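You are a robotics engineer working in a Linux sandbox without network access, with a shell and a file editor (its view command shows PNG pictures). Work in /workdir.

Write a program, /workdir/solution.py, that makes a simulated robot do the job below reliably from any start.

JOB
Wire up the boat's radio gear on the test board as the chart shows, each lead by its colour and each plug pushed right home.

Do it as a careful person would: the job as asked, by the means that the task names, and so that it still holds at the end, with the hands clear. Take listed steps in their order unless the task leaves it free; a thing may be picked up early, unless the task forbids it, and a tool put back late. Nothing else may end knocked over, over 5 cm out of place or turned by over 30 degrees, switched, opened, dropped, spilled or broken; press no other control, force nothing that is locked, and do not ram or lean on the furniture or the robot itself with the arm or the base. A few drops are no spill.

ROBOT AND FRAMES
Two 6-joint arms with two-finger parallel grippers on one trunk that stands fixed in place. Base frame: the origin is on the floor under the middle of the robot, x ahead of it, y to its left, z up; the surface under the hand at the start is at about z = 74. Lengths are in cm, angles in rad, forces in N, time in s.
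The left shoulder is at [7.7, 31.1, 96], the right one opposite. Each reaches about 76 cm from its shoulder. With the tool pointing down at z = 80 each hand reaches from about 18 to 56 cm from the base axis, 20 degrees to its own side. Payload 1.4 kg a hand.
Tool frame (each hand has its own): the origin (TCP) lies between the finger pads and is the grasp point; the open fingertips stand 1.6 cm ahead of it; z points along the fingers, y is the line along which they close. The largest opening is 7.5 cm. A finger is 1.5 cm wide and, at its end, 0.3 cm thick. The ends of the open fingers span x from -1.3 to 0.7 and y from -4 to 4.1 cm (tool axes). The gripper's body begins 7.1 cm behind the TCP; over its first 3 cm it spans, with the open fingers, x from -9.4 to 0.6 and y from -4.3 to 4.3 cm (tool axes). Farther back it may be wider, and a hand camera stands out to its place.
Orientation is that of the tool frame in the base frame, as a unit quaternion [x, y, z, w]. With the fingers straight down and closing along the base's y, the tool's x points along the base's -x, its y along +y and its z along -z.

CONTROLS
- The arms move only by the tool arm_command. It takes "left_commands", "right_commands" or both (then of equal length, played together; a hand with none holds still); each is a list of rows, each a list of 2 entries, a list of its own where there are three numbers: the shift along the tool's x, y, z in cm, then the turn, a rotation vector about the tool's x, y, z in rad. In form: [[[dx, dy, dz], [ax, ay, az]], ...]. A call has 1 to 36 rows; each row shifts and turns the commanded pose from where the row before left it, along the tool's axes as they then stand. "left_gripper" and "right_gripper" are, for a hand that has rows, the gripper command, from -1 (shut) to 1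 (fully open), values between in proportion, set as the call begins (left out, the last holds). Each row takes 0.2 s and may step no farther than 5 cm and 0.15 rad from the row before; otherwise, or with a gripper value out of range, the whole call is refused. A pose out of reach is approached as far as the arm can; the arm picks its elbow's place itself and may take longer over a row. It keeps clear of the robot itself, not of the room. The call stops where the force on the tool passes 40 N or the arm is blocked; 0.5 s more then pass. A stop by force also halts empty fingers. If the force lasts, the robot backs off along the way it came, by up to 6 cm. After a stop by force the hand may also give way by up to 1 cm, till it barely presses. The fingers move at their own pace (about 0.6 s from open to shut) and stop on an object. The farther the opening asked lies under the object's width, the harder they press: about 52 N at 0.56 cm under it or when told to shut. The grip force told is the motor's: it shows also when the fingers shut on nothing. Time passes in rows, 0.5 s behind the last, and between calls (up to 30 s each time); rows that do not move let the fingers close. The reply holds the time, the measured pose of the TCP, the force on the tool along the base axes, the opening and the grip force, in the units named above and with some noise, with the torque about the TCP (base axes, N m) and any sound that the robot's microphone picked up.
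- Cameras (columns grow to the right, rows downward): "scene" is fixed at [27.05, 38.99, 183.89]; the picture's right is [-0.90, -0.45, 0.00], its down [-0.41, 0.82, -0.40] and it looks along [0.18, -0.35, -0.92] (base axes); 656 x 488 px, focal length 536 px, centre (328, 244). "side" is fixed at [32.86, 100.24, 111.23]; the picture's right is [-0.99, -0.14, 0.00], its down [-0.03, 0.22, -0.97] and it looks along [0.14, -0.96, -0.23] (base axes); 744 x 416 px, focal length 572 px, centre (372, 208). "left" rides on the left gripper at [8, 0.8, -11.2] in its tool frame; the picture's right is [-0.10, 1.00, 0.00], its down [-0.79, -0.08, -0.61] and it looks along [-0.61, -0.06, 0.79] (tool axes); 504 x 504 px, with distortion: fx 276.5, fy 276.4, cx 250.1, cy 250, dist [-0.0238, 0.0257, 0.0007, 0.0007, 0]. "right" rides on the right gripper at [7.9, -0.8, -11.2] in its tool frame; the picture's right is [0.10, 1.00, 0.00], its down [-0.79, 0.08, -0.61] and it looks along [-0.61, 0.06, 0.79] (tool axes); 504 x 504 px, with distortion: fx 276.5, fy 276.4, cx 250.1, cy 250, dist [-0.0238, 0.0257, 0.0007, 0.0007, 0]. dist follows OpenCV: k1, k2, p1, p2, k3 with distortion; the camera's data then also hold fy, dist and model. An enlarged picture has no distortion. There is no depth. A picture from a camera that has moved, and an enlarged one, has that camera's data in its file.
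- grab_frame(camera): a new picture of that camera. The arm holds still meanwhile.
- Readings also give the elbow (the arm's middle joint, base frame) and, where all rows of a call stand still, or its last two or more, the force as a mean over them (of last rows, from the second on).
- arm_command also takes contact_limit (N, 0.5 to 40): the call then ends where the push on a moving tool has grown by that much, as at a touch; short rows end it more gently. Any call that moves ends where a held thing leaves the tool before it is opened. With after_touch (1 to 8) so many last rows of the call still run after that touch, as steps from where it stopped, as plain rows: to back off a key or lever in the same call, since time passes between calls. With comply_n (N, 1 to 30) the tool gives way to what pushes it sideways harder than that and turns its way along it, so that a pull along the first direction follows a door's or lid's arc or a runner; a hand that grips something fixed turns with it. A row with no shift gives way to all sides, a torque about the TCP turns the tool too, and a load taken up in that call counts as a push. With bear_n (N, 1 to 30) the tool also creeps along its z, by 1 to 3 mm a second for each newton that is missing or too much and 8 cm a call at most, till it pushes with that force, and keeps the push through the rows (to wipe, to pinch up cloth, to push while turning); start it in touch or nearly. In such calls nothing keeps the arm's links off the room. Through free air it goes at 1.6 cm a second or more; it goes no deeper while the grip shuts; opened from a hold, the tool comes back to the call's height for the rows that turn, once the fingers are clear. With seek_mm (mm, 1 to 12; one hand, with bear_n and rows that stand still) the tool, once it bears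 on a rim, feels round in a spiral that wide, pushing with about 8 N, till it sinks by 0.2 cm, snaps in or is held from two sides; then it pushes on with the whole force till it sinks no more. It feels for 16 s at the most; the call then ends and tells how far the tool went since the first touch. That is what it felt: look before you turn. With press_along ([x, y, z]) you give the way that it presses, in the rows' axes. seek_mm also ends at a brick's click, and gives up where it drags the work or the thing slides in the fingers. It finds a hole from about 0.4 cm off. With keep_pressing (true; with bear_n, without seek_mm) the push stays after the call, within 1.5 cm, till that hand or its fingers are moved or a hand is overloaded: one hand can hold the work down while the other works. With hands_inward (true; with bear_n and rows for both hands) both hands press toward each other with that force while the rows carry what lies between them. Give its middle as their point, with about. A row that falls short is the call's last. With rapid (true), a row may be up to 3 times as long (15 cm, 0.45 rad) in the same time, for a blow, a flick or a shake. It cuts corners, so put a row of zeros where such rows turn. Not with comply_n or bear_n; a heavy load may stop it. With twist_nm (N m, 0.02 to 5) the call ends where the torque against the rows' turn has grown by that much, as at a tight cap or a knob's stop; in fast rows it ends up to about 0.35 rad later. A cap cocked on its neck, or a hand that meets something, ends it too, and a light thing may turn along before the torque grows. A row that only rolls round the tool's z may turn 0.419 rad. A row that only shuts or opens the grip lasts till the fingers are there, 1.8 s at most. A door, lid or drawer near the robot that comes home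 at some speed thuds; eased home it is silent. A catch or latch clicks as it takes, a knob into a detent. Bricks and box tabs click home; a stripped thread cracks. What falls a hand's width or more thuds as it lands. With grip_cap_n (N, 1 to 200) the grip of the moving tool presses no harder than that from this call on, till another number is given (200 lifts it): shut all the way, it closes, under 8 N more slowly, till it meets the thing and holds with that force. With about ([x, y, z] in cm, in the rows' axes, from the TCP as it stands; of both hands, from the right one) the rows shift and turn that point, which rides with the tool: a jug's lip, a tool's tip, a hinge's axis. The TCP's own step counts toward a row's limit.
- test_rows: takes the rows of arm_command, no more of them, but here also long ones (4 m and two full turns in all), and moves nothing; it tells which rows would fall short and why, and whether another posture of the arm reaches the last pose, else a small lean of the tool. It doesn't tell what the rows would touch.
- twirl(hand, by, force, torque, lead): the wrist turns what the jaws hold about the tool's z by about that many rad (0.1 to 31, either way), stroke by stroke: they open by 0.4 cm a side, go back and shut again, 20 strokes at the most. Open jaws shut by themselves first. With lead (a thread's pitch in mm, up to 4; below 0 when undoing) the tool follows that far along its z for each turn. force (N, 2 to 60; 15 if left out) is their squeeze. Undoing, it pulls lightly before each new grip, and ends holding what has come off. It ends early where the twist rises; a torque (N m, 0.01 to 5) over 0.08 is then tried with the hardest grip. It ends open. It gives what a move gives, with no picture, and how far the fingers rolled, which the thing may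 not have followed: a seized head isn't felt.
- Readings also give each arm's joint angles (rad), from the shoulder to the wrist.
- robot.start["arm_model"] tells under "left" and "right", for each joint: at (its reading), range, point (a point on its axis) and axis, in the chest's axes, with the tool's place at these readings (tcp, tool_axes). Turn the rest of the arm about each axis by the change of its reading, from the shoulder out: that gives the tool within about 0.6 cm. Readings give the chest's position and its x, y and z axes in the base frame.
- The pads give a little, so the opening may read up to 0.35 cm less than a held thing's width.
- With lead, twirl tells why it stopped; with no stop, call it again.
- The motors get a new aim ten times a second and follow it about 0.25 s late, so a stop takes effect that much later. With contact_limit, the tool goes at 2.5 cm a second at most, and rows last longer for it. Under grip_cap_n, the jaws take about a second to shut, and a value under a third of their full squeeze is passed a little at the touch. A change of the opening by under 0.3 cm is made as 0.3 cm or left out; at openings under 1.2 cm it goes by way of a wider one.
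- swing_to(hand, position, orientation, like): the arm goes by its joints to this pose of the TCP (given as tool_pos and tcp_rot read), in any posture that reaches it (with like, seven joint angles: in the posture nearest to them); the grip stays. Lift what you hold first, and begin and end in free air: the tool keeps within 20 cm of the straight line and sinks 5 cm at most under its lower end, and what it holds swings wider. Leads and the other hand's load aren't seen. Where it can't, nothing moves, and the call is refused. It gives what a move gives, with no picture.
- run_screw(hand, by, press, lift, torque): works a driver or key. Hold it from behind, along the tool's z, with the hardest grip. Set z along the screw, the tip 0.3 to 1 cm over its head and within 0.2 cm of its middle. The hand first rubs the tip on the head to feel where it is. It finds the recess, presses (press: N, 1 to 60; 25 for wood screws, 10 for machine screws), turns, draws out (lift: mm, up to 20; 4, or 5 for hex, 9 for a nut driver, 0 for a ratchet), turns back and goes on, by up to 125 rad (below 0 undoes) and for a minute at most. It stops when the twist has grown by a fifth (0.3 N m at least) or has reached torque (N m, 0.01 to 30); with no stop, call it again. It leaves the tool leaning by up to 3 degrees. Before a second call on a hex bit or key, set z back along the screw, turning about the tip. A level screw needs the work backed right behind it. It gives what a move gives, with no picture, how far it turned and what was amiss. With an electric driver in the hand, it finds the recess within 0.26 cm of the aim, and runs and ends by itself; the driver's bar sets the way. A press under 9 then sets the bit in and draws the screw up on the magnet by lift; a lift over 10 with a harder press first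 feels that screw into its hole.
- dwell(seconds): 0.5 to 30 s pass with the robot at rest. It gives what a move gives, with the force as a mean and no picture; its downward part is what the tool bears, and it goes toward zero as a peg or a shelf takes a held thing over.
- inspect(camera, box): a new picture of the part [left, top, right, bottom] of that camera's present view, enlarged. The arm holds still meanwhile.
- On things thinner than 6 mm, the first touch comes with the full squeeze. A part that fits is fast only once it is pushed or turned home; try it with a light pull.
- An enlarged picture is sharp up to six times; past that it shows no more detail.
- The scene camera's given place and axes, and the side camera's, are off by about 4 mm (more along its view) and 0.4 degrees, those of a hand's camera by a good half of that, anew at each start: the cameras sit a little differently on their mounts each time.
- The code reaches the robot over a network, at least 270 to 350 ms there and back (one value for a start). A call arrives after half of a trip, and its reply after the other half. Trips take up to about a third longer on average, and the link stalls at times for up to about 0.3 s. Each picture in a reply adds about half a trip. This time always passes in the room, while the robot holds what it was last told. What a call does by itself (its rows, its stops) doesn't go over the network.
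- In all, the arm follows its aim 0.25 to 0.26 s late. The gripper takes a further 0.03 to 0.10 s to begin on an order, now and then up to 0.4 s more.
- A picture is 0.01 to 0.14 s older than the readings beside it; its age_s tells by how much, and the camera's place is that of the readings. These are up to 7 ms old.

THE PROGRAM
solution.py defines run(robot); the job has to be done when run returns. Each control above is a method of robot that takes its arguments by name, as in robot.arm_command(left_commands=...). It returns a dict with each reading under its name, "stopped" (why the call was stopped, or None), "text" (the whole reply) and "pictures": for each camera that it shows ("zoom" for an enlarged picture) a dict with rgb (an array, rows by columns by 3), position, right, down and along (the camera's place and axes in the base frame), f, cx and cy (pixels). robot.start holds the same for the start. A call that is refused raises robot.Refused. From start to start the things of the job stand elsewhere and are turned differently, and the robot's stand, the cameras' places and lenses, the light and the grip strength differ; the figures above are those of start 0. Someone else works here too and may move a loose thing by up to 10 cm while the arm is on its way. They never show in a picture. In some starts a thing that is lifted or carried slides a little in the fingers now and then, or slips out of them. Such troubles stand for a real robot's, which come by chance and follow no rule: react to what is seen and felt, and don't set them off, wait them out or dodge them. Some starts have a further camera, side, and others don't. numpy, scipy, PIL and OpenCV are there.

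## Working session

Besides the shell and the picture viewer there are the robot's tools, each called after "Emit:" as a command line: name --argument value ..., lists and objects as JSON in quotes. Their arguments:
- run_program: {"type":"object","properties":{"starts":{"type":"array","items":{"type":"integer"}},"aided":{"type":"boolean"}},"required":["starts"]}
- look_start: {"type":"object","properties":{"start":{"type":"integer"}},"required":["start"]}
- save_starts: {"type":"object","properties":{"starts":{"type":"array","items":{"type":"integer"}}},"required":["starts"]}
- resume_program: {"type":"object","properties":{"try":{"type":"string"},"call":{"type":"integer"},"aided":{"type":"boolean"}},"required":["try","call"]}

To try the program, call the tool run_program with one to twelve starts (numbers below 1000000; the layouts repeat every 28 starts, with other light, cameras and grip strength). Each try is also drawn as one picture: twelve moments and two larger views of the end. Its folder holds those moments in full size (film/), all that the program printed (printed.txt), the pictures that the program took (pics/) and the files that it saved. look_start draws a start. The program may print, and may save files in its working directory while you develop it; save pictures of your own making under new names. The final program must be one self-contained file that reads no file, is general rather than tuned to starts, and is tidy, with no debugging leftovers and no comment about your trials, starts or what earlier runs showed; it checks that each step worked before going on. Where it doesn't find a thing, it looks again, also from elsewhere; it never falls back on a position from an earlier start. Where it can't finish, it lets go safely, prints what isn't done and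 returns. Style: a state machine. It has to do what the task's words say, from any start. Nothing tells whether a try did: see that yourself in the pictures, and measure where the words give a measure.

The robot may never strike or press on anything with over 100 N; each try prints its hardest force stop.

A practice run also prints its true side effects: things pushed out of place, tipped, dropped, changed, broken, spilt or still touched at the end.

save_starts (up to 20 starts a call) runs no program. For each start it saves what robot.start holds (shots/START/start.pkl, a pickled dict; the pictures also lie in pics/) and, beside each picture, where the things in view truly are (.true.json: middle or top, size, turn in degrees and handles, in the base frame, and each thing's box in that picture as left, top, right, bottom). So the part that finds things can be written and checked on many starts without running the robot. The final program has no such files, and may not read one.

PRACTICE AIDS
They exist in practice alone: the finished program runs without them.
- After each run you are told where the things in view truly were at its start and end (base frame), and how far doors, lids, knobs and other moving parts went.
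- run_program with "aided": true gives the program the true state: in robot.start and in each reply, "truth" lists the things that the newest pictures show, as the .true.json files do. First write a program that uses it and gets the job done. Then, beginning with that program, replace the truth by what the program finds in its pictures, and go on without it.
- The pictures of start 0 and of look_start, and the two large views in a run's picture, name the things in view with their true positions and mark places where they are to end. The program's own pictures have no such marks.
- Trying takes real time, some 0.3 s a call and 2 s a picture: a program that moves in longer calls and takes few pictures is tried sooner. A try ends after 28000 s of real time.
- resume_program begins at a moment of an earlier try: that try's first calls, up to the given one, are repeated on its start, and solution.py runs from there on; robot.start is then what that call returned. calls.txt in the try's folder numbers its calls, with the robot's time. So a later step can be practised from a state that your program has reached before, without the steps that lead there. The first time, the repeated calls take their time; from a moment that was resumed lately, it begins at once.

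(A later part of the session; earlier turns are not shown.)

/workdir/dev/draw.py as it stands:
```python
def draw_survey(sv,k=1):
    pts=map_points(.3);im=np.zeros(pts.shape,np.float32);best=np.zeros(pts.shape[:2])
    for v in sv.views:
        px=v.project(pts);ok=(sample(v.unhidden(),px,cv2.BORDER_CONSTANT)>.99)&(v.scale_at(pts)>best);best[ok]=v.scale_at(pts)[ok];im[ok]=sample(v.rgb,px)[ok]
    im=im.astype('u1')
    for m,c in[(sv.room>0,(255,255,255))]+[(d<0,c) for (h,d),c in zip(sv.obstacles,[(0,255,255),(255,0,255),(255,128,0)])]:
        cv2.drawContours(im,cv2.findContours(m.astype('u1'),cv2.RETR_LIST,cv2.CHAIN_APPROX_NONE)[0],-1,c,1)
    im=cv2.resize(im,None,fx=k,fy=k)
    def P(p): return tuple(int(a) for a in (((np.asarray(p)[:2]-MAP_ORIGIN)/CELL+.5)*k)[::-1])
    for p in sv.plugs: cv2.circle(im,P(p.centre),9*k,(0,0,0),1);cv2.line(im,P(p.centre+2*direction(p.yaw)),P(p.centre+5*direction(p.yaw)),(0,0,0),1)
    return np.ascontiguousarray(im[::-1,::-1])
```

```bash
cd /workdir; wc -l src/*.py; cat build.sh; cat dev/wrap.py
```

```text
  186 src/a_geometry.py
  612 src/b_vision.py
  193 src/c_arms.py
  402 src/d_plan.py
  433 src/e_job.py
 1826 total
#!/bin/bash
# build.sh [final] | [RESUME_PKL]
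cd /workdir
if [ "$1" = final ]; then cat src/*.py | grep -v '# dev$' > solution.py
else (cat src/*.py; echo "DEV_RESUME='$1'; DEV_FULL=${FULL:-False}; DEV_PEEK=${PEEK:-False}"; cat dev/draw.py dev/wrap.py $EXTRA) > solution.py; fi
python -m py_compile solution.py


# ======================= dev only =======================
import pickle as _pk, time as _tm, traceback as _tb
np.set_printoptions(precision=2, suppress=True, linewidth=220)
_LOG = []; _OUT = open('dev.txt', 'w'); _T0 = _tm.time(); _NS = [0]
class _P(_pk.Pickler):
    def persistent_id(s, o): return o.__name__ if isinstance(o, type) and globals().get(o.__name__) is o and o.__module__ == __name__ else None
    def reducer_override(s, o):
        if type(o).__module__ == __name__ and not isinstance(o, type): return object.__new__, (type(o),), o.__dict__
        return NotImplemented
class U(_pk.Unpickler):
    def persistent_load(s, n): return globals()[n]
def dev(*a):
    print(len(_LOG), *[('%.2f' % x if isinstance(x, (float, np.floating)) else x) for x in a], file=_OUT, flush=True)
def dev_state(job, state):
    dev('==', state.__name__, 'real %.0f' % (_tm.time() - _T0), 't', job.rig.reply.get('time_s'))
    if state.__name__ in ('look_over', 'choose', 'line_up'):
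        r = job.rig.robot; job.rig.robot = None; sv = job.survey
        if state.__name__ == 'look_over' and sv: job.survey = True
        if state.__name__ == 'look_over' or DEV_FULL: _P(open('state%d.pkl' % len(_LOG), 'wb')).dump((job, state.__name__))
        job.rig.robot = r; job.survey = sv
def dev_survey(job):
    from PIL import Image
    Image.fromarray(draw_survey(job.survey)).save('map%02d.png' % _NS[0]); _NS[0] += 1
    b = job.rig.board
    dev('board', b[:2, 3], np.degrees(rotation_of(b)[2]), 'skews', *[np.r_[a.skew[:3, 3], np.degrees(rotation_of(a.skew))] for a in job.rig.arms])
    dev('plugs', *['%s(%.1f,%.1f,%.0f|%.2f)' % (p.colour[0], *p.centre[:2], np.degrees(p.yaw), p.score) for p in job.survey.plugs], 'seated', list(job.seated))
def dev_task(t):
    g = t.grip
    dev('TASK', t.piece.colour, t.piece.centre[:2], np.degrees(t.piece.yaw).round(), g.arm.side, np.degrees([g.pitch, g.roll, g.twist]), g.backward, g.opening, 'cost', t.cost, 'socket', t.socket, t.spot and ('spot', t.spot.centre[:2], round(np.degrees(t.spot.yaw))), t.summits and np.round(t.summits).tolist(), t.piece.remainder or None)
def dev_peek(job):
    if not DEV_PEEK: return
    for c in ('scene', 'side'):
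        if c in job.rig.robot.start['pictures']:
            r = job.rig.robot.grab_frame(camera=c)
            dev('peek', *['%s%s%.0f' % (t['name'][0], apply(inverse(job.rig.board), t['centre']), t['yaw'] + 90) for t in r.get('truth', []) if t['name'] == job.task.piece.colour + ' plug'])
class _Robot:
    def __init__(s, r): s.r = r; s.start = r.start; s.Refused = r.Refused
    def __getattr__(s, n):
        def f(**k):
            try: r = getattr(s.r, n)(**k)
            except s.Refused as e: dev('REFUSED', n, e); raise
            _LOG.append((n, k, dict(r)))
            if r.get('stopped'): dev('STOPPED', n, r['stopped'])
            if r.get('heard'): dev('heard', r['heard'])
            return r
        return f
_print = print
def print(*a, **k):
    if 'file' in k or str(a[0])[:8] in ('All eigh', 'Not done'): _print(*a, **k)
    if 'file' not in k: _print(len(_LOG), '!!', *a, file=_OUT, flush=True)
MOST_ROUNDS = min(MOST_ROUNDS, 20)
def run(robot):
    r = _Robot(robot)
    try:
        if DEV_RESUME:
            job, st = U(open(DEV_RESUME, 'rb')).load(); job.rig.robot = r
            for k, v in vars(Job.__new__(Job)).items(): job.__dict__.setdefault(k, v)
            job.run(getattr(job, st))
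        else: Job(r).run()
    except Exception: dev(_tb.format_exc()); _print(_tb.format_exc()[-600:])
    dev('END real %.0f' % (_tm.time() - _T0))
    _pk.dump([('start', {}, dict(robot.start))] + _LOG, open('log.pkl', 'wb'))
```

```bash
cd /workdir; cat src/d_plan.py
```

```text
# ---------------------------------------------------------------------------- planning
HOVER = 4.5           # the hand looks at a plug from this far above its grip
CARRY_HEIGHT = 9.5
DRAW_HEIGHT = 28.0    # a plug lifted this high draws the other end of its lead
DRAW_REACH = 8.5      # to this far from where its cord hangs down,
DROOP = 6.5           # which is this far behind it
GATE_GAP = 5.0        # the hand looks at the board with the pin this far from it
RUN_UP_GAP = 2.6      # the pin is lined up in runs from this far before the socket
READY_GAP = 0.7       # to this far


def lifted(pose, height):
    return frame(UP * height) @ pose


def shortfall(value, wanted):
    return np.maximum(0.0, 1 - value / wanted) ** 2


def hand_spheres(opening):
    """Centres and radii that cover the fingers, the gripper, its camera and the wrist."""
    spheres = [[x, sign * (opening / 2 + thick), z, 0] for z, front, thick in FINGER_SECTIONS
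               for x in (front, (front + 0.7) / 2, 0.7) for sign in (1, -1)]
    spheres += [[x, y, -8.2, 1.1] for x in (-8.4, -4.4, -0.4) for y in (-3.4, 0, 3.4)]
    spheres += [[8, y, -11.2, 1.8] for y in (-0.8, 0.8)]
    spheres += [[-4.4, 0, z, 4.5] for z in (-13, -18, -23)]
    return np.array(spheres)


def room_for_hand(survey, pose, opening):
    spheres = hand_spheres(opening)
    return survey.clearance(apply(pose, spheres[:, :3]), spheres[:, 3])


@dataclass
class Grip:
    """A way to take something that lies on the table, the fingers' heels beside it."""
    arm: Arm
    pitch: float
    roll: float = 0.0
    twist: float = 0.0        # of the hand against the plug; the shutting fingers take it out
    backward: bool = False    # the hand heads toward the cord, not toward the pin
    opening: float = 3.2
    cost: float = 0.0

    def heading(self, yaw):
        return wrap(yaw + np.pi * self.backward)

    def pose(self, centre, yaw):
        """The hand's pose for a plug with this centre and yaw."""
        depth = (BODY_RADIUS - 0.8 * abs(np.sin(self.roll))) / np.cos(self.roll)
        behind = 1 - 1.2 * self.pitch if self.backward else 0.7
        return (frame(centre) @ turned(UP * self.heading(yaw)) @ turned(EX * self.roll)
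                @ hand_pose([-behind, 0, -depth], 0, self.pitch, tool_point=FINGER_HEEL))

    def onto(self, plug):
        return self.pose(plug.centre, plug.yaw + self.twist)

    def adapted(self, plug):
        """This grip, or the nearest twist of it with which the hand gets to the plug."""
        most = rad(55 if plug.remainder else 37)
        for change in sorted(rad(np.arange(-32, 33, 4)), key=abs):
            grip = replace(self, twist=self.twist + change)
            if abs(grip.twist) < most and self.arm.margin(grip.onto(plug)) > 0.02:
                return grip
        raise Setback('the hand cannot turn to the plug')


@dataclass
class Task:
    """To take a plug or a piece of its cord, and put it into a socket or down on a spot."""
    piece: Plug
    grip: Grip
    cost: float
    socket: float = None
    spot: Plug = None
    summits: tuple = ()           # where it is lifted to on the way, to draw the lead in

    def resembles(self, other):
        return (self.grip.arm is other.grip.arm and self.grip.backward == other.grip.backward
                and self.piece.colour == other.piece.colour
                and (self.socket is None) == (other.socket is None)
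                and np.linalg.norm(self.piece.centre - other.piece.centre) < 2.5)


def in_the_way(survey, plug, opening):
    """How much other leads, or the table's edge, are where the fingers come down; infinite
    if they would come down round a seated plug or its cord, or pinch two cords."""
    pose = frame(plug.centre) @ turned(UP * plug.yaw)
    gap = look_up(survey.overhead, apply(pose, np.outer([-2, -1, 0, 1], EX))).min() - opening / 2
    across = apply(pose, [[x, y, 0] for x in np.arange(-1.2, 0.7, 0.2)
                          for y in np.arange(-opening / 2 - 0.4, opening / 2 + 0.5, 0.2)])
    others = look_up(survey.clutter[plug.colour], across)
    if gap < 1.1 or (plug.remainder and others.min() < 0.6):
        return np.inf
    return (12 * np.mean(others < 0) + 2 * np.mean(look_up(survey.room, across) < 0)
            + 8 * shortfall(gap, 2.6))


def grips_for(survey, plug, arm, backward, pitches, rolls):
    """The ways in which this arm can take this plug, the best first."""
    grips = []
    crowding = {opening: in_the_way(survey, plug, opening) for opening in (3.2, 2.4)}
    for pitch, roll, twist in product(pitches, rolls, (0, 12, -12, 24, -24)):
        for opening in (3.2, 2.4)[:1 + (abs(twist) < 20)]:
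            grip = Grip(arm, rad(pitch), rad(roll), rad(twist), backward, opening)
            pose = grip.onto(plug)
            margin = arm.margin(pose, lifted(pose, CARRY_HEIGHT))
            if margin < 0.07:
                break
            room = room_for_hand(survey, pose, opening)
            if room > 0 and np.isfinite(crowding[opening]):
                grip.cost = (abs(pitch - pitches[0]) / 25 + (roll / 12) ** 2 + (twist / 20) ** 2
                             + (3.2 - opening) + 3 * shortfall(margin, 0.3)
                             + 4 * shortfall(room, 1.5) + crowding[opening])
                grips.append(grip)
    return sorted(grips, key=lambda grip: grip.cost)


def socket_point(socket):
    return np.array([0, socket, SOCKET_HEIGHT])


def holding_pose(survey, arm, socket):
    """Where the shut fingers of this arm best press the board down while the other hand
    pushes at this socket: on a module's flat top, as upright as the arm's length allows."""
    shoulder = apply(inverse(arm.rig.board), [6, 30 * SIDES[arm.side], 96])
    options = []
    for box in BOARD_BOXES[1:]:
        for y, pitch in product(np.linspace(box[1] + 2.2, box[4] - 2.2, 4), range(20, 66, 5)):
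            apart = (y - socket) * SIDES[arm.side]
            spot = np.array([1.8, y, box[5]])
            pose = hand_pose(spot, np.arctan2(*(spot - shoulder)[1::-1]), rad(pitch),
                             tool_point=FINGER_HEEL)
            if apart > 14 and arm.margin(pose, lifted(pose, 9)) > 0.12:
                room = room_for_hand(survey, lifted(pose, 1.5), 0)
                options.append((abs(apart - 19) / 8 + pitch / 20 + 5 * shortfall(room, 1.2), pose))
    return min(options, key=lambda option: option[0])[1] if options else None


def plugging_cost(survey, arm, pitch, socket):
    """How awkward it is for this arm to push a plug into this socket; infinite if it cannot."""
    seat = Grip(arm, pitch).pose(socket_point(socket) - EX * BODY_LENGTH / 2, 0)
    pushing = arm.solve(seat) + arm.push(seat, FINGER_HEEL, 24 * EX)
    margin = min(arm.margin(seat, frame([-GATE_GAP - 2, 0, 6]) @ seat), joint_margin(pushing) + 0.1)
    if margin < 0.1 or holding_pose(survey, arm.rig.other(arm), socket) is None:
        return np.inf
    return 3 * shortfall(margin, 0.3) + 2 * (arm.solve(seat)[4] - np.pi / 2) ** 2


def route(grip, start, spot, summits=()):
    """The hand's poses on the way from where it took a piece to above a spot."""
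    def pose(centre, heading, pitch):
        return grip.pose(centre, heading + np.pi * grip.backward) @ turned(EY * (grip.pitch - pitch))

    first, last = grip.heading(start.yaw + grip.twist), grip.heading(spot.yaw)
    origin = start.centre + UP * CARRY_HEIGHT - min(start.remainder, 4) * direction(start.yaw)
    goal, pitch, delay = spot.centre + UP * 6, grip.pitch, 1
    if len(summits) > 1:
        origin[1] = summits[0][1]
    poses = [pose(origin, first, pitch)] + [pose(point, 0, rad(42)) for point in summits[:-1]]
    if summits:
        origin = summits[-1]
        first, pitch, delay = (last, pitch, 1) if start.remainder else (0.0, rad(28), 3)
    return poses + [pose(origin + (goal - origin) * [share ** delay, share, share],
                         first + share * (last - first), pitch + share * (grip.pitch - pitch))
                    for share in np.linspace(0, 1, 7)]


class Lead:
    """What can be done next with one lead."""

    def __init__(self, survey, rig, colour):
        self.survey, self.rig, self.colour = survey, rig, colour
        self.free = [socket for socket in CHART[colour] if socket not in survey.seated]
        self.seated = [seated_plug(colour, socket) for socket in CHART[colour]
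                       if socket in survey.seated]
        self.plugs = [plug for plug in survey.plugs if plug.colour == colour]
        self.clutter = survey.clutter[colour]
        self.socket_costs = {(arm, pitch, socket): plugging_cost(survey, arm, rad(pitch), socket)
                             for arm, pitch, socket in product(rig.arms, (35, 42), self.free)}

    def mate(self, plug):
        """The plug at the other end of the cord, if it shows."""
        return next((other for other in self.seated + self.plugs
                     if np.linalg.norm(other.centre - plug.centre) > 2.7), None)

    def drawing(self, plug, backward=False):
        """If the other end of a plug's lead lies far back: where to lift the plug to, and where
        that brings the other end. Else None. A cord that runs past the board is first lifted
        beside it, which peels it out if the board stands on it."""
        if self.seated or plug.remainder or plug.centre[0] > -2.5:
            return None
        mate, length = self.mate(plug), CORD_LENGTH[self.colour]
        cord = [mate.tail] if mate else self.survey.trace_cord(plug, length)
        onward = unit(cord[-1] - [plug.centre, *cord][-min(4, len(cord) + 1)])
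        if (mate.centre if mate else cord[-1] + 0.7 * (length - len(cord)) * onward)[0] < -2.5:
            return None
        lanes = min(cord, key=lambda point: abs(point[0]))[1] + np.arange(-6, 6.1, 0.5)
        grid = np.stack(np.meshgrid(np.arange(-14, 5), lanes), -1)
        room = look_up(np.minimum(self.survey.room, self.survey.overhead - 2), grid).min(1)
        y = lanes[np.argmin(5 * shortfall(room, 5) + np.linspace(-0.6, 0.6, len(lanes)) ** 2)]
        xs = np.arange(-24, -20.9, 0.5)
        over_table = look_up(self.survey.room, np.c_[xs, np.full(len(xs), y)]) > 0.5
        below = np.array([xs[over_table | (xs == xs[-1])][0] + DROOP, y, 0])
        summits = (below + UP * DRAW_HEIGHT + DROOP * direction(np.pi * backward),)
        if backward and (not mate or mate.centre[0] > 8):
            summits = (np.array([-3, y, DRAW_HEIGHT - 2]), *summits)
        return summits, below + EX * DRAW_REACH

    def hoisting(self, piece):
        """Where to lift a piece of a seated plug's cord to, to haul in an end that does not show."""
        if piece.remainder and self.seated and not self.plugs:
            held = CORD_LENGTH[self.colour] + 2.25 - piece.remainder
            return (self.seated[0].tail + min(0.9 * held, piece.remainder) * direction(0, rad(78)),)
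        return ()

    def straying(self, places, socket):
        """How much a plug at these places would be pushed about by its cord, perhaps over the
        table's edge, when its mate goes into this socket."""
        slack = CORD_LENGTH[self.colour] - np.linalg.norm(places - socket_point(socket), axis=-1)
        return np.clip(slack / 8, 0, 1.5) * (0.8 + 5 * shortfall(self.survey.inland(places), 11))

    def propping(self, places, axes):
        """How much plugs that lie so would be tipped by their cord riding over a raised loop."""
        return np.max([(4.5 - behind / 4) * shortfall(look_up(
            self.survey.loops[self.colour], places - behind * axes).clip(0), 1.5)
            for behind in np.arange(2, 12, 0.8)], 0)

    def plugging_tasks(self, plug):
        """The ways to take a plug as it lies and put it into a free socket."""
        mate = self.mate(plug)
        if self.drawing(plug):
            return
        for arm in self.rig.arms:
            grips = grips_for(self.survey, plug, arm, False, (35, 42), (0, 7, -7, 14, -14))
            for pitch, socket in product((35, 42), self.free):
                grip = next((grip for grip in grips if grip.pitch == rad(pitch)), None)
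                if grip and np.isfinite(self.socket_costs[arm, pitch, socket]):
                    cost = (grip.cost + self.socket_costs[arm, pitch, socket]
                            + self.propping(plug.centre, direction(plug.yaw)) / 2)
                    if mate and not self.seated:
                        cost += (self.straying(mate.centre, socket)
                                 + 3 * shortfall(look_up(self.survey.overhead, mate.centre), 12))
                    yield Task(plug, grip, cost, socket)

    def open_places(self):
        """Places where a plug would lie in the open, and how crowded each is."""
        places = map_points(BODY_RADIUS)[::7, ::7].reshape(-1, 3)
        room = look_up(self.survey.room, places)
        crowding = (8 * shortfall(room, 6) + 8 * shortfall(look_up(self.clutter, places), 3.5)
                    + 12 * shortfall(look_up(self.survey.overhead, places), 6))
        kept = (places[:, 0] < -5) & (room > 3) & (crowding < 6)
        return places[kept], crowding[kept]

    def retaking_cost(self, spot):
        """How awkward it would be to plug from this spot."""
        costs = [np.inf]
        for arm in self.rig.arms:
            pose = Grip(arm, rad(35)).onto(spot)
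            margin = arm.margin(pose)
            if margin > 0.07:
                costs.append(3 * shortfall(margin, 0.45)
                             + 4 * shortfall(room_for_hand(self.survey, pose, 3.2), 2.5)
                             + min(self.socket_costs[arm, 35, socket] for socket in self.free))
        return min(costs)

    def covering(self, starts, ends):
        """How much straight cords between these points would lie over other leads' plugs."""
        chords, costs = ends - starts, 0.0
        for plug in self.survey.plugs:
            if plug.colour != self.colour:
                shares = (chords * (plug.centre - starts)).sum(1) / (1e-9 + (chords ** 2).sum(1))
                nearest = starts + shares.clip(0, 1)[:, None] * chords
                gaps = np.linalg.norm(nearest - plug.centre, axis=1)
                costs = costs + 4 * shortfall(gaps, 4.5)
        return costs

    def drawn_to(self, mate, places):
        """Where a loose plug comes to lie when the other one is drawn to these places."""
        chords = places - mate.centre
        spans = np.linalg.norm(chords, axis=-1, keepdims=True)
        return mate.centre + unit(chords) * np.maximum(0, spans - CORD_LENGTH[self.colour] - 3)

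    def spot_costs(self, piece, grip, mate, parting):
        """For plugs that lie at open places (columns) and point in all directions (rows):
        the spots for the piece, and how far each is from what is wanted: in the open, with
        the cord neither taut nor in a heap, or, for parting, with the mate drawn along."""
        places, crowding = self.open_places()
        yaws = rad(np.arange(-180, 180, 12))[:, None]
        turns = grip.heading(yaws) - grip.heading(piece.yaw + grip.twist)
        axes = np.stack([np.cos(yaws), np.sin(yaws), 0 * yaws], -1)
        spots = places - 0.8 * piece.remainder * axes
        costs = (crowding + 0.1 * turns ** 2 + 99 * (look_up(self.survey.room, spots) < 2)
                 + 2 * shortfall(look_up(self.clutter, places + 2 * axes).clip(0), 1.5)
                 + 2 * shortfall(look_up(self.survey.room, places - 7 * axes).clip(0), 2)
                 + 1.5 * piece.remainder * shortfall(self.survey.inland(places), 14)
                 + self.propping(places, axes))
        if not mate:
            return spots, yaws, costs + np.linalg.norm(places - piece.centre, axis=1) / 5
        chords = (spots - 2.25 * axes - mate.tail)[..., :2]
        bearings = np.arctan2(chords[..., 1], chords[..., 0])
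        if parting:
            drawn = self.drawn_to(mate, places)
            return spots, yaws, (costs + (wrap(yaws - bearings) / 0.5) ** 2
                                 + self.covering(drawn, places) / 2
                                 + abs(drawn[:, 1] - max(self.free) + 3) / 1.2)
        leaving = wrap(bearings - mate.yaw - np.pi)
        before = wrap(np.arctan2(*(piece.tail - mate.tail)[1::-1]) - mate.yaw - np.pi)
        curl = before + wrap(piece.yaw + grip.twist - before - mate.yaw - np.pi)
        bends = abs(np.array([leaving, curl + turns - leaving]))
        slack = (CORD_LENGTH[self.colour] - piece.remainder - np.linalg.norm(chords, axis=-1)
                 - 4.5 * (bends - np.sin(bends.clip(0, np.pi))).sum(0))
        costs += ((slack - 4) / (9 if self.seated else 5)) ** 2 + 99 * (slack < 2)
        costs += self.covering(mate.tail, places)
        if not self.seated:
            costs += np.min([self.straying(places, socket) for socket in self.free], 0)
        costs += 8 * shortfall(np.linalg.norm((places - mate.centre)[:, :2], axis=1), 9)
        return spots, yaws, costs

    def laying_task(self, piece, grip, mate, summits=(), parting=False):
        """The best way to lay a piece, taken with this grip, so that its plug is easy to take."""
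        spots, yaws, costs = self.spot_costs(piece, grip, mate, parting)
        best = None
        for index in np.argsort(costs, None)[:2500]:
            turn, place = np.unravel_index(index, costs.shape)
            spot, cost = Plug(self.colour, spots[turn, place], yaws[turn, 0]), costs[turn, place]
            if cost > (best.cost - grip.cost if best else 25):
                break
            pose = grip.pose(spot.centre, spot.yaw)
            if grip.arm.margin(pose) > 0.08:
                plug = replace(spot, centre=spot.centre + 0.8 * piece.remainder * direction(spot.yaw))
                urgency = 0 if parting else 6 if self.seated or not summits else 2.5
                cost += (grip.cost + min(self.retaking_cost(plug), urgency)
                         + 4 * shortfall(room_for_hand(self.survey, pose, 3.2), 2))
                if (cost < (best.cost if best else np.inf)
                        and grip.arm.margin(*route(grip, piece, spot, summits)) > 0.03):
                    best = Task(piece, grip, cost, spot=spot, summits=summits)
        return best

    def laying_tasks(self, piece, mate, parting=False):
        """The ways to take a piece from either end and lay it out anew."""
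        for backward, arm in product((False, True), self.rig.arms):
            drawing, summits = not parting and self.drawing(piece, backward), self.hoisting(piece)
            if drawing:
                summits, mate = drawing[0], Plug(self.colour, drawing[1], 0)
            grips = (grips_for(self.survey, piece, arm, backward, (15,), (0,)) if piece.remainder else
                     grips_for(self.survey, piece, arm, backward, (20, 10, 35), (0, 7, -7, 14, -14, 21, -21)))
            task = grips and self.laying_task(piece, grips[0], mate, summits, parting)
            if task:
                task.cost += piece.remainder / 2
                yield task

    def cord_pieces(self):
        """Pieces of cord by which a loose plug can be moved, each with the lead's other plug."""
        length = CORD_LENGTH[self.colour]
        for plug in self.plugs:
            cord = self.survey.trace_cord(plug, 15)
            for index in range(2, len(cord) - 2, 2):
                yield self.piece_of(cord[::-1], len(cord) - 1 - index, index + 2.25), self.mate(plug)
        for plug in self.seated + (self.plugs if len(self.plugs) < len(self.free) else []):
            cord = self.survey.trace_cord(plug, length)
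            for index in range(len(cord) - 1, 11, -2):
                yield self.piece_of(cord, index, length - index + 2.25), plug

    def piece_of(self, cord, index, remainder):
        along = cord[min(index + 2, len(cord) - 1)] - cord[index - 2]
        return Plug(self.colour, np.r_[cord[index, :2], BODY_RADIUS], np.arctan2(along[1], along[0]),
                    remainder=remainder)

    def parting_task(self):
        """How to draw the lead to the right until all of it lies before its own sockets;
        None if it does."""
        if self.seated or not self.plugs:
            return None
        piece = min(self.plugs, key=lambda plug: plug.centre[1])
        mate = self.mate(piece) or Plug(
            self.colour, piece.tail - CORD_LENGTH[self.colour] * direction(piece.yaw), piece.yaw + np.pi)
        if mate.centre[1] < max(self.free) + 2.5:
            return None
        tasks = [task for task in self.laying_tasks(piece, mate, parting=True)
                 if self.drawn_to(mate, task.spot.centre)[1] < mate.centre[1] - 3]
        return min(tasks, key=lambda task: task.cost, default=None)

    def next_task(self, fair_cost, tried):
        """Plugging if it costs no more than is fair; else laying a plug out anew; else moving
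        it by its cord. What has been tried before costs more."""
        stages = [
            (task for plug in self.plugs for task in self.plugging_tasks(plug)),
            (task for plug in self.plugs for task in self.laying_tasks(plug, self.mate(plug))),
            (task for piece, mate in self.cord_pieces() for task in self.laying_tasks(piece, mate))]
        best = None
        for stage, least in zip(stages, (0, fair_cost, fair_cost + 2)):
            if best and best.cost <= least:
                break
            for task in stage:
                repeats = sum(task.resembles(other) for other in tried)
                task.cost = least + task.cost / (3 if least else 1) + 2 * repeats ** 2
                if repeats < 3 and (best is None or task.cost < best.cost):
                    best = task
        return best
```

```bash
cd /workdir; cat src/e_job.py
```

```text
# ---------------------------------------------------------------------------- the job
LOOKOUTS = [(-21, 24, 27), (-21, 15, 29), (-17, 31, 29), (-24, 9, 30)]      # of the left hand
MOST_ROUNDS = 45
FAIR_COST = 4.0       # a plug that is more awkward to take than this is laid out anew first
PUSH_FORCES = (15, 18, 21, 24, 27)
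HOLD_FORCE = 22
MOST_STRAIN = 17.0    # how far the steadying hand may be aimed beyond the board's top
MOST_TOWING_LAG = 3.5     # a hand that trails its aim by more than this is held back by the lead
MOST_PEELING_LAG = 11.0
SLACK_LAG = 2.5
AIM_OFFSETS = [(0, 0.25), (0, 0.5), (0.25, 0.35), (-0.25, 0.35), (0, 0)]   # y and z


class Job:
    """The state machine. Each state is a method that returns the next state."""

    def __init__(self, robot):
        self.rig = Rig(robot)
        self.seated = {}          # socket: colour of the plug that is home in it
        self.survey = None
        self.task = None
        self.carrying = False
        self.hold = None          # the held plug's frame in the hand's
        self.holding = None       # the pose of the hand that steadies the board
        self.socket = None        # where the socket was last sighted
        self.lag = 0.0
        self.misses = 0           # of the held plug
        self.stumbles = 0         # since the last look over the table
        self.blind_looks = 0      # that showed nothing to do, in a row
        self.rounds = 0
        self.partings = 0
        self.origin = None        # where what the hand holds was taken from
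        self.tried = []           # all tasks so far
        self.efforts = dict.fromkeys(CHART, 0)    # tasks since a lead's last plug went home

    def run(self, state=None):
        state = state or self.look_over
        while state:
            dev_state(self, state)  # dev
            try:
                state = state()
            except Setback as setback:
                print(f'{state.__name__}: {setback}')
                self.stumbles += 1
                state = (None if state == self.finish else
                         self.recover if self.stumbles < 6 else self.finish)
        self.report()

    def report(self):
        missing = [f'{colour} ({sum(socket not in self.seated for socket in sockets)} not home)'
                   for colour, sockets in CHART.items() if not set(sockets) <= set(self.seated)]
        print('Not done: ' + ', '.join(missing) if missing else 'All eight plugs are home.')

    @property
    def arm(self):
        return self.task.grip.arm

    @property
    def helper(self):
        return self.rig.other(self.arm)

    # ------------------------------------------------------------------------ looking
    def park(self, arm):
        sign, board = SIDES[arm.side], self.rig.board
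        aside = sign * max(34, 35 + sign * board[1, 3])
        arm.swing(inverse(board) @ hand_pose([28, aside, 101], 0, rad(15)))

    def view_of_board(self, arm):
        view = arm.look()
        expected = view.tool
        share = fit_board(view, expected, 1) if self.survey else 0
        if share < 0.65:
            view.tool = expected
            search_board(view, 16, 0.35)
            share = fit_board(view, view.tool, 3)
        dev('view', arm.side, share)  # dev
        if share < 0.55:
            raise Setback('the board does not show')
        return view

    def look_over(self):
        """Looks at the board and the table with both hands."""
        rig = self.rig
        x, y, z = LOOKOUTS[(self.blind_looks + max(0, self.stumbles - 1)) % len(LOOKOUTS)]
        for arm in sorted(rig.arms, key=lambda arm: SIDES[arm.side] * arm.pose[1, 3]):
            arm.swing(hand_pose([x, y * SIDES[arm.side], z], 0, rad(15)))
            arm.opening = 0
        rig.play({arm: [arm.aim] * 4 for arm in rig.arms})
        views = [self.view_of_board(arm) for arm in rig.arms]

        def misfit(place):
            skews = [inverse(arm.reading) @ on_table(*place) @ view.tool
                     for arm, view in zip(rig.arms, views)]
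            return np.concatenate([np.r_[(apply(skew, SKEW_PIVOT) - SKEW_PIVOT) / 0.5,
                                         rotation_of(skew) / 0.05] for skew in skews])

        rig.board = on_table(*best_fit(misfit, [*rig.board[:2, 3], 0]))
        for arm, view in zip(rig.arms, views):
            arm.believe(view.tool)
        rig.walls.append(find_wall(views[1], rig.board))
        rig.wall = np.median(rig.walls)
        self.survey = Survey(views, self.seated, rig.board, rig.wall)
        self.seated, self.stumbles, self.task = dict(self.survey.seated), 0, None
        dev_survey(self)  # dev
        return self.choose

    def choose(self):
        """Picks the next task, lead by lead; a lead that gives trouble waits for the others.
        The long yellow lead is drawn aside first, so that it and the blue one do not get
        under each other's loops."""
        self.rounds += 1
        if len(self.seated) == 2 * len(CHART) or self.rounds > MOST_ROUNDS:
            return self.finish
        if self.partings < 3:
            self.task = Lead(self.survey, self.rig, 'yellow').parting_task()
            if self.task:
                dev_task(self.task)  # dev
                self.partings += 1
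                return self.take
        for colour in sorted(CHART, key=lambda colour: self.efforts[colour] // 4):
            if not set(CHART[colour]) <= set(self.seated):
                self.task = Lead(self.survey, self.rig, colour).next_task(
                    FAIR_COST + 1.5 * self.efforts[colour], self.tried)
                if self.task:
                    dev_task(self.task)  # dev
                    self.tried.append(self.task)
                    self.efforts[colour] += 1
                    self.blind_looks = 0
                    return self.take
        self.blind_looks += 1
        return self.look_over if self.blind_looks < 2 * len(LOOKOUTS) else self.finish

    # ------------------------------------------------------------------------ taking
    def find_below(self):
        """Where the piece lies that the hand hovers over; its height may be misjudged too."""
        piece = self.task.piece
        view = self.arm.look([piece.centre + UP * 0.8], 6)
        if piece.remainder:
            found = find_cord(view, piece)
            if found:
                return found
            raise Setback(f'the {piece.colour} cord is not where it was')
        offsets, fits = np.arange(-3, 3.1, 0.2), []
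        for height in (0, 1.2, -1.2, 2.4):
            places = piece.centre + np.array([[x, y, height] for x in offsets for y in offsets])
            for found in find_plugs(view, piece.colour, places)[:2]:
                state, share = fit_plug(view, piece.colour, np.r_[found.centre, found.yaw, 0],
                                        np.array([1, 1, 0.5, 0.3, 0.05]))
                if abs(wrap(state[3] - piece.yaw)) < 0.7:
                    fits.append((share, state))
            if fits and max(share for share, _ in fits) > 0.7:
                break
        share, state = max(fits, key=lambda fit: fit[0], default=(0, None))
        dev('hover', share, share and state[:3] - piece.centre, share and np.degrees([wrap(state[3] - piece.yaw), state[4]]))  # dev
        if share < 0.35:
            raise Setback(f'the {piece.colour} plug is not where it was')
        return Plug(piece.colour, state[:3], state[3])

    def take(self):
        arm, grip = self.arm, self.task.grip
        self.park(self.helper)
        goal = grip.onto(self.task.piece)
        arm.swing(lifted(goal, 16))
        arm.opening = grip.opening
        arm.move(lifted(goal, HOVER + 2))
        self.lag = arm.lag_at(lifted(goal, HOVER + 2))
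        arm.move(lifted(goal, HOVER), step=1, lag=self.lag)
        self.task.piece = self.find_below()
        grip = self.task.grip = grip.adapted(self.task.piece)
        goal = grip.onto(self.task.piece)
        for run in range(4):
            arm.move(lifted(goal, HOVER), lifted(goal, 1.8), step=1, lag=self.lag)
            self.lag = self.lag + arm.lag_at(lifted(goal, 1.8))
            error = np.linalg.norm((arm.pose - lifted(goal, 1.8))[:3, 3])
            dev('above', arm.pose[:3, 3] - lifted(goal, 1.8)[:3, 3])  # dev
            if error < 0.3 + 0.05 * run:
                break
        if error > 1:
            raise Setback('the hand does not get to the plug')
        for depth in (0.7, 1.3, 1.9)[bool(self.task.piece.remainder):]:
            arm.move(*[lifted(goal, height - depth) for height in (0, 0, 0.4)], step=0.5, lag=self.lag)
            dev('down', arm.pose[:3, 3] - goal[:3, 3], self.rig.reply[arm.side + '_contact_force'])  # dev
            if (arm.pose - goal)[2, 3] > 0.35 - depth:
                break
        try:
            arm.set_opening(0)
        except Stop:
            arm.set_opening(0)
        dev('shut', arm.pose[:3, 3] - goal[:3, 3], arm.width)  # dev
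        least, most = (0.05, 0.45) if self.task.piece.remainder else (0.85, 1.3)
        if arm.width < most:
            self.carrying = True
            self.origin = replace(self.task.piece, yaw=self.task.piece.yaw + grip.twist)
            arm.move(lifted(goal, 4), step=1.5, lag=self.lag)
        if not least < arm.width < most:
            raise Setback(f'the fingers have not got it alone (opening {arm.width} cm)')
        if self.task.spot:
            return self.lay_down
        self.hold = inverse(grip.pose(np.zeros(3), 0))
        if not self.check_hold():
            raise Setback('the plug does not show between the fingers')
        return self.carry

    @property
    def held_ends(self):
        """Where the two ends of the held plug are."""
        return apply(self.arm.pose @ self.hold, [-1.6 * EX, 2.2 * EX])

    def check_hold(self, view=None):
        """Measures how the plug sits in the fingers, and whether it can be plugged so.
        False if the picture does not tell."""
        arm, grip = self.arm, self.task.grip
        if not 0.85 < arm.width < 1.3:
            raise Setback(f'the fingers do not hold the plug alone (opening {arm.width} cm)')
        view = view or arm.look(self.held_ends, 1.2)
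        pose, view.tool = view.tool, grip.pose(np.zeros(3), 0)
        last = view.tool @ self.hold
        start = np.r_[last[:3, 3], np.arctan2(last[1, 0], last[0, 0]), np.arcsin(last[2, 0])]
        state, share = fit_plug(view, self.task.piece.colour, np.zeros(5),
                                np.array([0.6, 0.15, 0.2, 0.08, 0.15]), start, held=True)
        dev('hold', state[:3], np.degrees(state[3:]), share, arm.width)  # dev
        hold, view.tool = inverse(view.tool) @ plug_frame(state), pose
        if share < 0.35:
            return False
        if not (2.5 * max(0, state[4]) - 0.95 < state[0] < 1.0 and -0.22 < state[4] < 0.33):
            raise Setback('the plug sits badly in the fingers')
        self.hold = hold
        return True

    def lay_down(self):
        """Carries what the hand holds to its spot, and lets go of it on the table."""
        arm, task = self.arm, self.task
        poses = route(task.grip, task.piece, task.spot, task.summits)
        if len(task.summits) > 1:
            arm.tow(poses[:2], MOST_PEELING_LAG)
            arm.tow([frame([3, 0, 12]) @ poses[1]], MOST_PEELING_LAG, least_lag=SLACK_LAG)
            poses = poses[2:]
        arm.tow(poses, MOST_TOWING_LAG)
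        goal, lag = task.grip.pose(task.spot.centre, task.spot.yaw), arm.lag_at(poses[-1])
        arm.move(lifted(goal, 1.5), lifted(goal, -0.8), step=(1.5, 0.5), lag=lag)
        dev('laid', arm.pose[:3, 3] - goal[:3, 3], arm.width, self.rig.reply[arm.side + '_contact_force'])  # dev
        if np.linalg.norm((arm.pose - goal)[:3, 3]) > 4:
            raise Setback('the hand does not get to the spot')
        arm.set_opening(2.8)
        self.carrying = False
        arm.move(lifted(goal, 3), lifted(goal, 15), step=(1, 3), lag=lag, rest=0)
        return self.look_over

    # ------------------------------------------------------------------------ plugging
    @property
    def pin(self):
        """The tip of the held plug's pin, in the hand's frame."""
        return apply(self.hold, EX * (BODY_LENGTH / 2 + PIN_LENGTH[self.task.piece.colour]))

    def facing(self, point):
        """The hand's pose that has the pin's tip at a point and square to the board."""
        upright = hand_pose(np.zeros(3), 0, self.task.grip.pitch)
        axis = upright[:3, :3] @ self.hold[:3, 0]
        return frame(point) @ turned(np.cross(axis, EX)) @ upright @ frame(-self.pin)

    def carry(self):
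        arm = self.arm
        gate = self.facing([-GATE_GAP, self.task.socket, CARRY_HEIGHT])
        high = lifted(arm.pose, CARRY_HEIGHT - apply(arm.pose, self.pin)[2])
        arm.move(high, frame(EX * min(0, -8 - high[0, 3])) @ high, gate, rest=3)
        return self.sight_board

    def sight_board(self):
        view = self.arm.look()
        share = refit_board(view, 0.5)
        dev('gate', share, view.tool[:3, 3] - self.arm.pose[:3, 3], np.degrees(rotation_of(view.tool @ inverse(self.arm.pose))))  # dev
        if share < 0.35:
            raise Setback('the board is not where it was')
        self.arm.believe(view.tool)
        self.check_hold()
        return self.steady_board

    def steady_board(self):
        """Sets the other hand's shut fingers on the board."""
        helper = self.helper
        self.holding = holding_pose(self.survey, helper, self.task.socket)
        helper.swing(lifted(self.holding, 11))
        helper.move(lifted(self.holding, 4), step=2)
        helper.move(lifted(self.holding, -0.7), step=1, lag=helper.lag_at(lifted(self.holding, 4)))
        dev('holder', apply(helper.pose, FINGER_HEEL) - apply(self.holding, FINGER_HEEL), apply(self.holding, FINGER_HEEL))  # dev
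        self.socket, self.lag, self.misses = socket_point(self.task.socket), 0.0, 0
        return self.approach

    def pin_offset(self):
        return apply(self.arm.pose, self.pin) - self.socket

    def sight_socket(self, span):
        """Measures the plug in the fingers and the socket's ring in one picture."""
        view = self.arm.look([*self.held_ends, self.socket - UP * span, self.socket + UP * span], 1.2 + span / 2)
        self.check_hold(view)
        centre, share = fit_ring(view, search_ring(view, self.socket, span) if span else self.socket)
        dev('ring', centre - socket_point(self.task.socket), share)  # dev
        if share > 0.27:
            self.socket = centre
        return share

    def approach(self):
        """Brings the pin before its socket, so that the ring shows between the fingers."""
        rise = (self.task.grip.pose(np.zeros(3), 0) @ self.hold)[2, 0]
        aside = [-RUN_UP_GAP, 0.3 * self.arm.camera_mount[1, 3], 3 * min(0, rise) - 0.1]
        for span, least in ((0.9, 0.5), (0.9, 0.45), (1.4, 0.4), (0.9, 0.3)):
            goal = self.facing(self.socket + aside)
            self.arm.move(frame(-EX * 1.5) @ goal, goal, step=(1.5, 0.5), lag=self.lag)
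            self.lag = self.lag + self.arm.lag_at(goal)
            dev('first', self.pin_offset())  # dev
            if self.sight_socket(span) > least:
                return self.line_up
        raise Setback('the socket does not show')

    @property
    def target(self):
        return self.socket + np.r_[0, AIM_OFFSETS[self.misses]]

    def line_up(self):
        """Runs the pin up to the socket, again and again, until it comes to rest before it."""
        arm, sighted = self.arm, False
        for run in range(10):
            goal = self.facing(self.target - EX * READY_GAP)
            arm.move(frame(EX * (READY_GAP - RUN_UP_GAP)) @ goal, goal, step=(0.7, 0.3), lag=self.lag)
            self.lag = self.lag + arm.lag_at(goal) * (0.9 if run < 2 else 0.6)
            if not sighted and np.linalg.norm((apply(arm.pose, self.pin) - self.target)[1:]) < 0.3:
                self.sight_socket(0)
                sighted = True
            error = apply(arm.pose, self.pin) - self.target
            dev('run', error)  # dev
            if sighted and np.linalg.norm(error[1:]) < 0.12 + 0.015 * run:
                return self.push_home
        raise Setback('the pin does not come to rest before its socket')

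    def bearing(self):
        """What to add to the steadying hand's aim so that it bears on the board."""
        helper, heading = self.helper, unit(self.holding[:3, 2] * [1, 1, 0])
        press = helper.push(self.holding, FINGER_HEEL, HOLD_FORCE * (-UP - 0.2 * heading - 0.1 * EX))
        strain = tool_pose(helper.side, helper.aim + press) - tool_pose(helper.side, helper.aim)
        return press * min(1, MOST_STRAIN / np.linalg.norm(strain[:3, 3]))

    def push_home(self):
        """Pushes, harder each time, while the other hand bears on the board, till it snaps.
        The hand rocks about the pin meanwhile, so that the pin does not jam."""
        arm, helper, colour = self.arm, self.helper, self.task.piece.colour
        tip = self.target + EX * 0.6
        goal = self.facing(tip)
        arm.move(goal, step=0.25, lag=arm.aim - arm.solve(self.facing(self.target - EX * READY_GAP)), rest=0)
        inside, steadying, press, rows = arm.aim, helper.aim, self.bearing(), np.arange(33)
        rocking = np.array([arm.solve(frame(tip) @ turned(rad([0, -3 - 3.5 * np.sin(phase), 2 * np.cos(phase)]))
                                      @ frame(-tip) @ goal) for phase in (rows - 8) * np.pi / 4]) - arm.solve(goal)
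        for force in PUSH_FORCES:
            self.rig.heard = ''
            pushes = (rocking + arm.push(goal, self.pin, (EX - 0.1 * UP) * force)) \
                * np.interp(rows, (0, 4, 11, 25, 32), (0, 0.2, 1, 1, 0))[:, None]
            presses = np.outer(np.interp(rows, (0, 7, 26, 32), (0, 1, 1, 0)), press)
            try:
                self.rig.play({arm: list(inside + pushes), helper: list(steadying + presses)})
            except Stop:
                self.rig.play({arm: [inside], helper: [steadying]})
            dev('push', force, self.pin_offset(), self.rig.heard, apply(helper.pose, FINGER_HEEL) - apply(self.holding, FINGER_HEEL))  # dev
            if 'snap' in self.rig.heard or 'click' in self.rig.heard:
                self.seated[self.task.socket], self.efforts[colour] = colour, 0
                return self.let_go
            depth = self.pin_offset()[0]
            if depth > PIN_LENGTH[colour] + 0.8:
                raise Setback('the board gives way')
            if depth < -0.5:
                sight = self.socket - apply(arm.pose, arm.camera_mount[:3, 3])
                self.socket = self.socket + sight * (depth + 0.2) / sight[0]
            if depth < 0.35:
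                break
        self.misses += 1
        if self.misses == len(AIM_OFFSETS):
            raise Setback(f'the {colour} plug does not go home')
        return self.approach

    def let_go(self):
        arm, pose = self.arm, self.arm.pose
        arm.move(pose, lag=self.lag, rest=0)
        arm.set_opening(2.6)
        self.carrying = False
        arm.move(frame([-0.6, 0, 3]) @ pose, frame([-4, 0, 15]) @ pose, step=(1, 3), lag=self.lag,
                 rest=0)
        self.helper.move(lifted(self.holding, 11), rest=0)
        self.holding = None
        return self.look_over

    # ------------------------------------------------------------------------ setbacks
    def back_off(self, arm, height):
        """Draws a hand back from the board's face, and lifts it."""
        pose = arm.pose
        if -7 < pose[0, 3] < 0.5 and abs(pose[1, 3]) < 27 and pose[2, 3] < SOCKET_HEIGHT + 3:
            pose = frame(EX * (-7 - pose[0, 3])) @ pose
        arm.move(pose, lifted(pose, max(0, height - pose[2, 3])), step=(1, 2.5))

    def recover(self):
        """Brings the hands clear; what a hand still holds is laid down in the open."""
        task = self.task
        self.carrying = self.carrying and self.arm.width > 0.05 and self.stumbles < 4
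        if self.carrying:
            self.back_off(self.arm, 6)
        elif task:
            self.arm.set_opening(2.8)
            self.back_off(self.arm, 16)
        if self.holding is not None:
            self.holding = None
            self.back_off(self.helper, 18)
        if not self.carrying:
            return self.look_over
        grip = replace(task.grip, twist=0.0)
        held = self.arm.pose @ inverse(grip.pose(np.zeros(3), 0))
        piece = Plug(task.piece.colour, np.r_[held[:2, 3], BODY_RADIUS],
                     np.arctan2(held[1, 0], held[0, 0]))
        lead = Lead(self.survey, self.rig, piece.colour)
        plan = not task.spot and lead.laying_task(piece, grip, lead.mate(task.piece))
        spot = plan.spot if plan else piece if task.spot is self.origin else self.origin
        self.task = Task(piece, grip, 0, spot=spot)
        dev_task(self.task)  # dev
        return self.lay_down

    def finish(self):
        for arm in self.rig.arms:
            if arm.width > 0.1:
                arm.set_opening(2.8)
            self.back_off(arm, 16)
            self.park(arm)


def run(robot):
    Job(robot).run()
```

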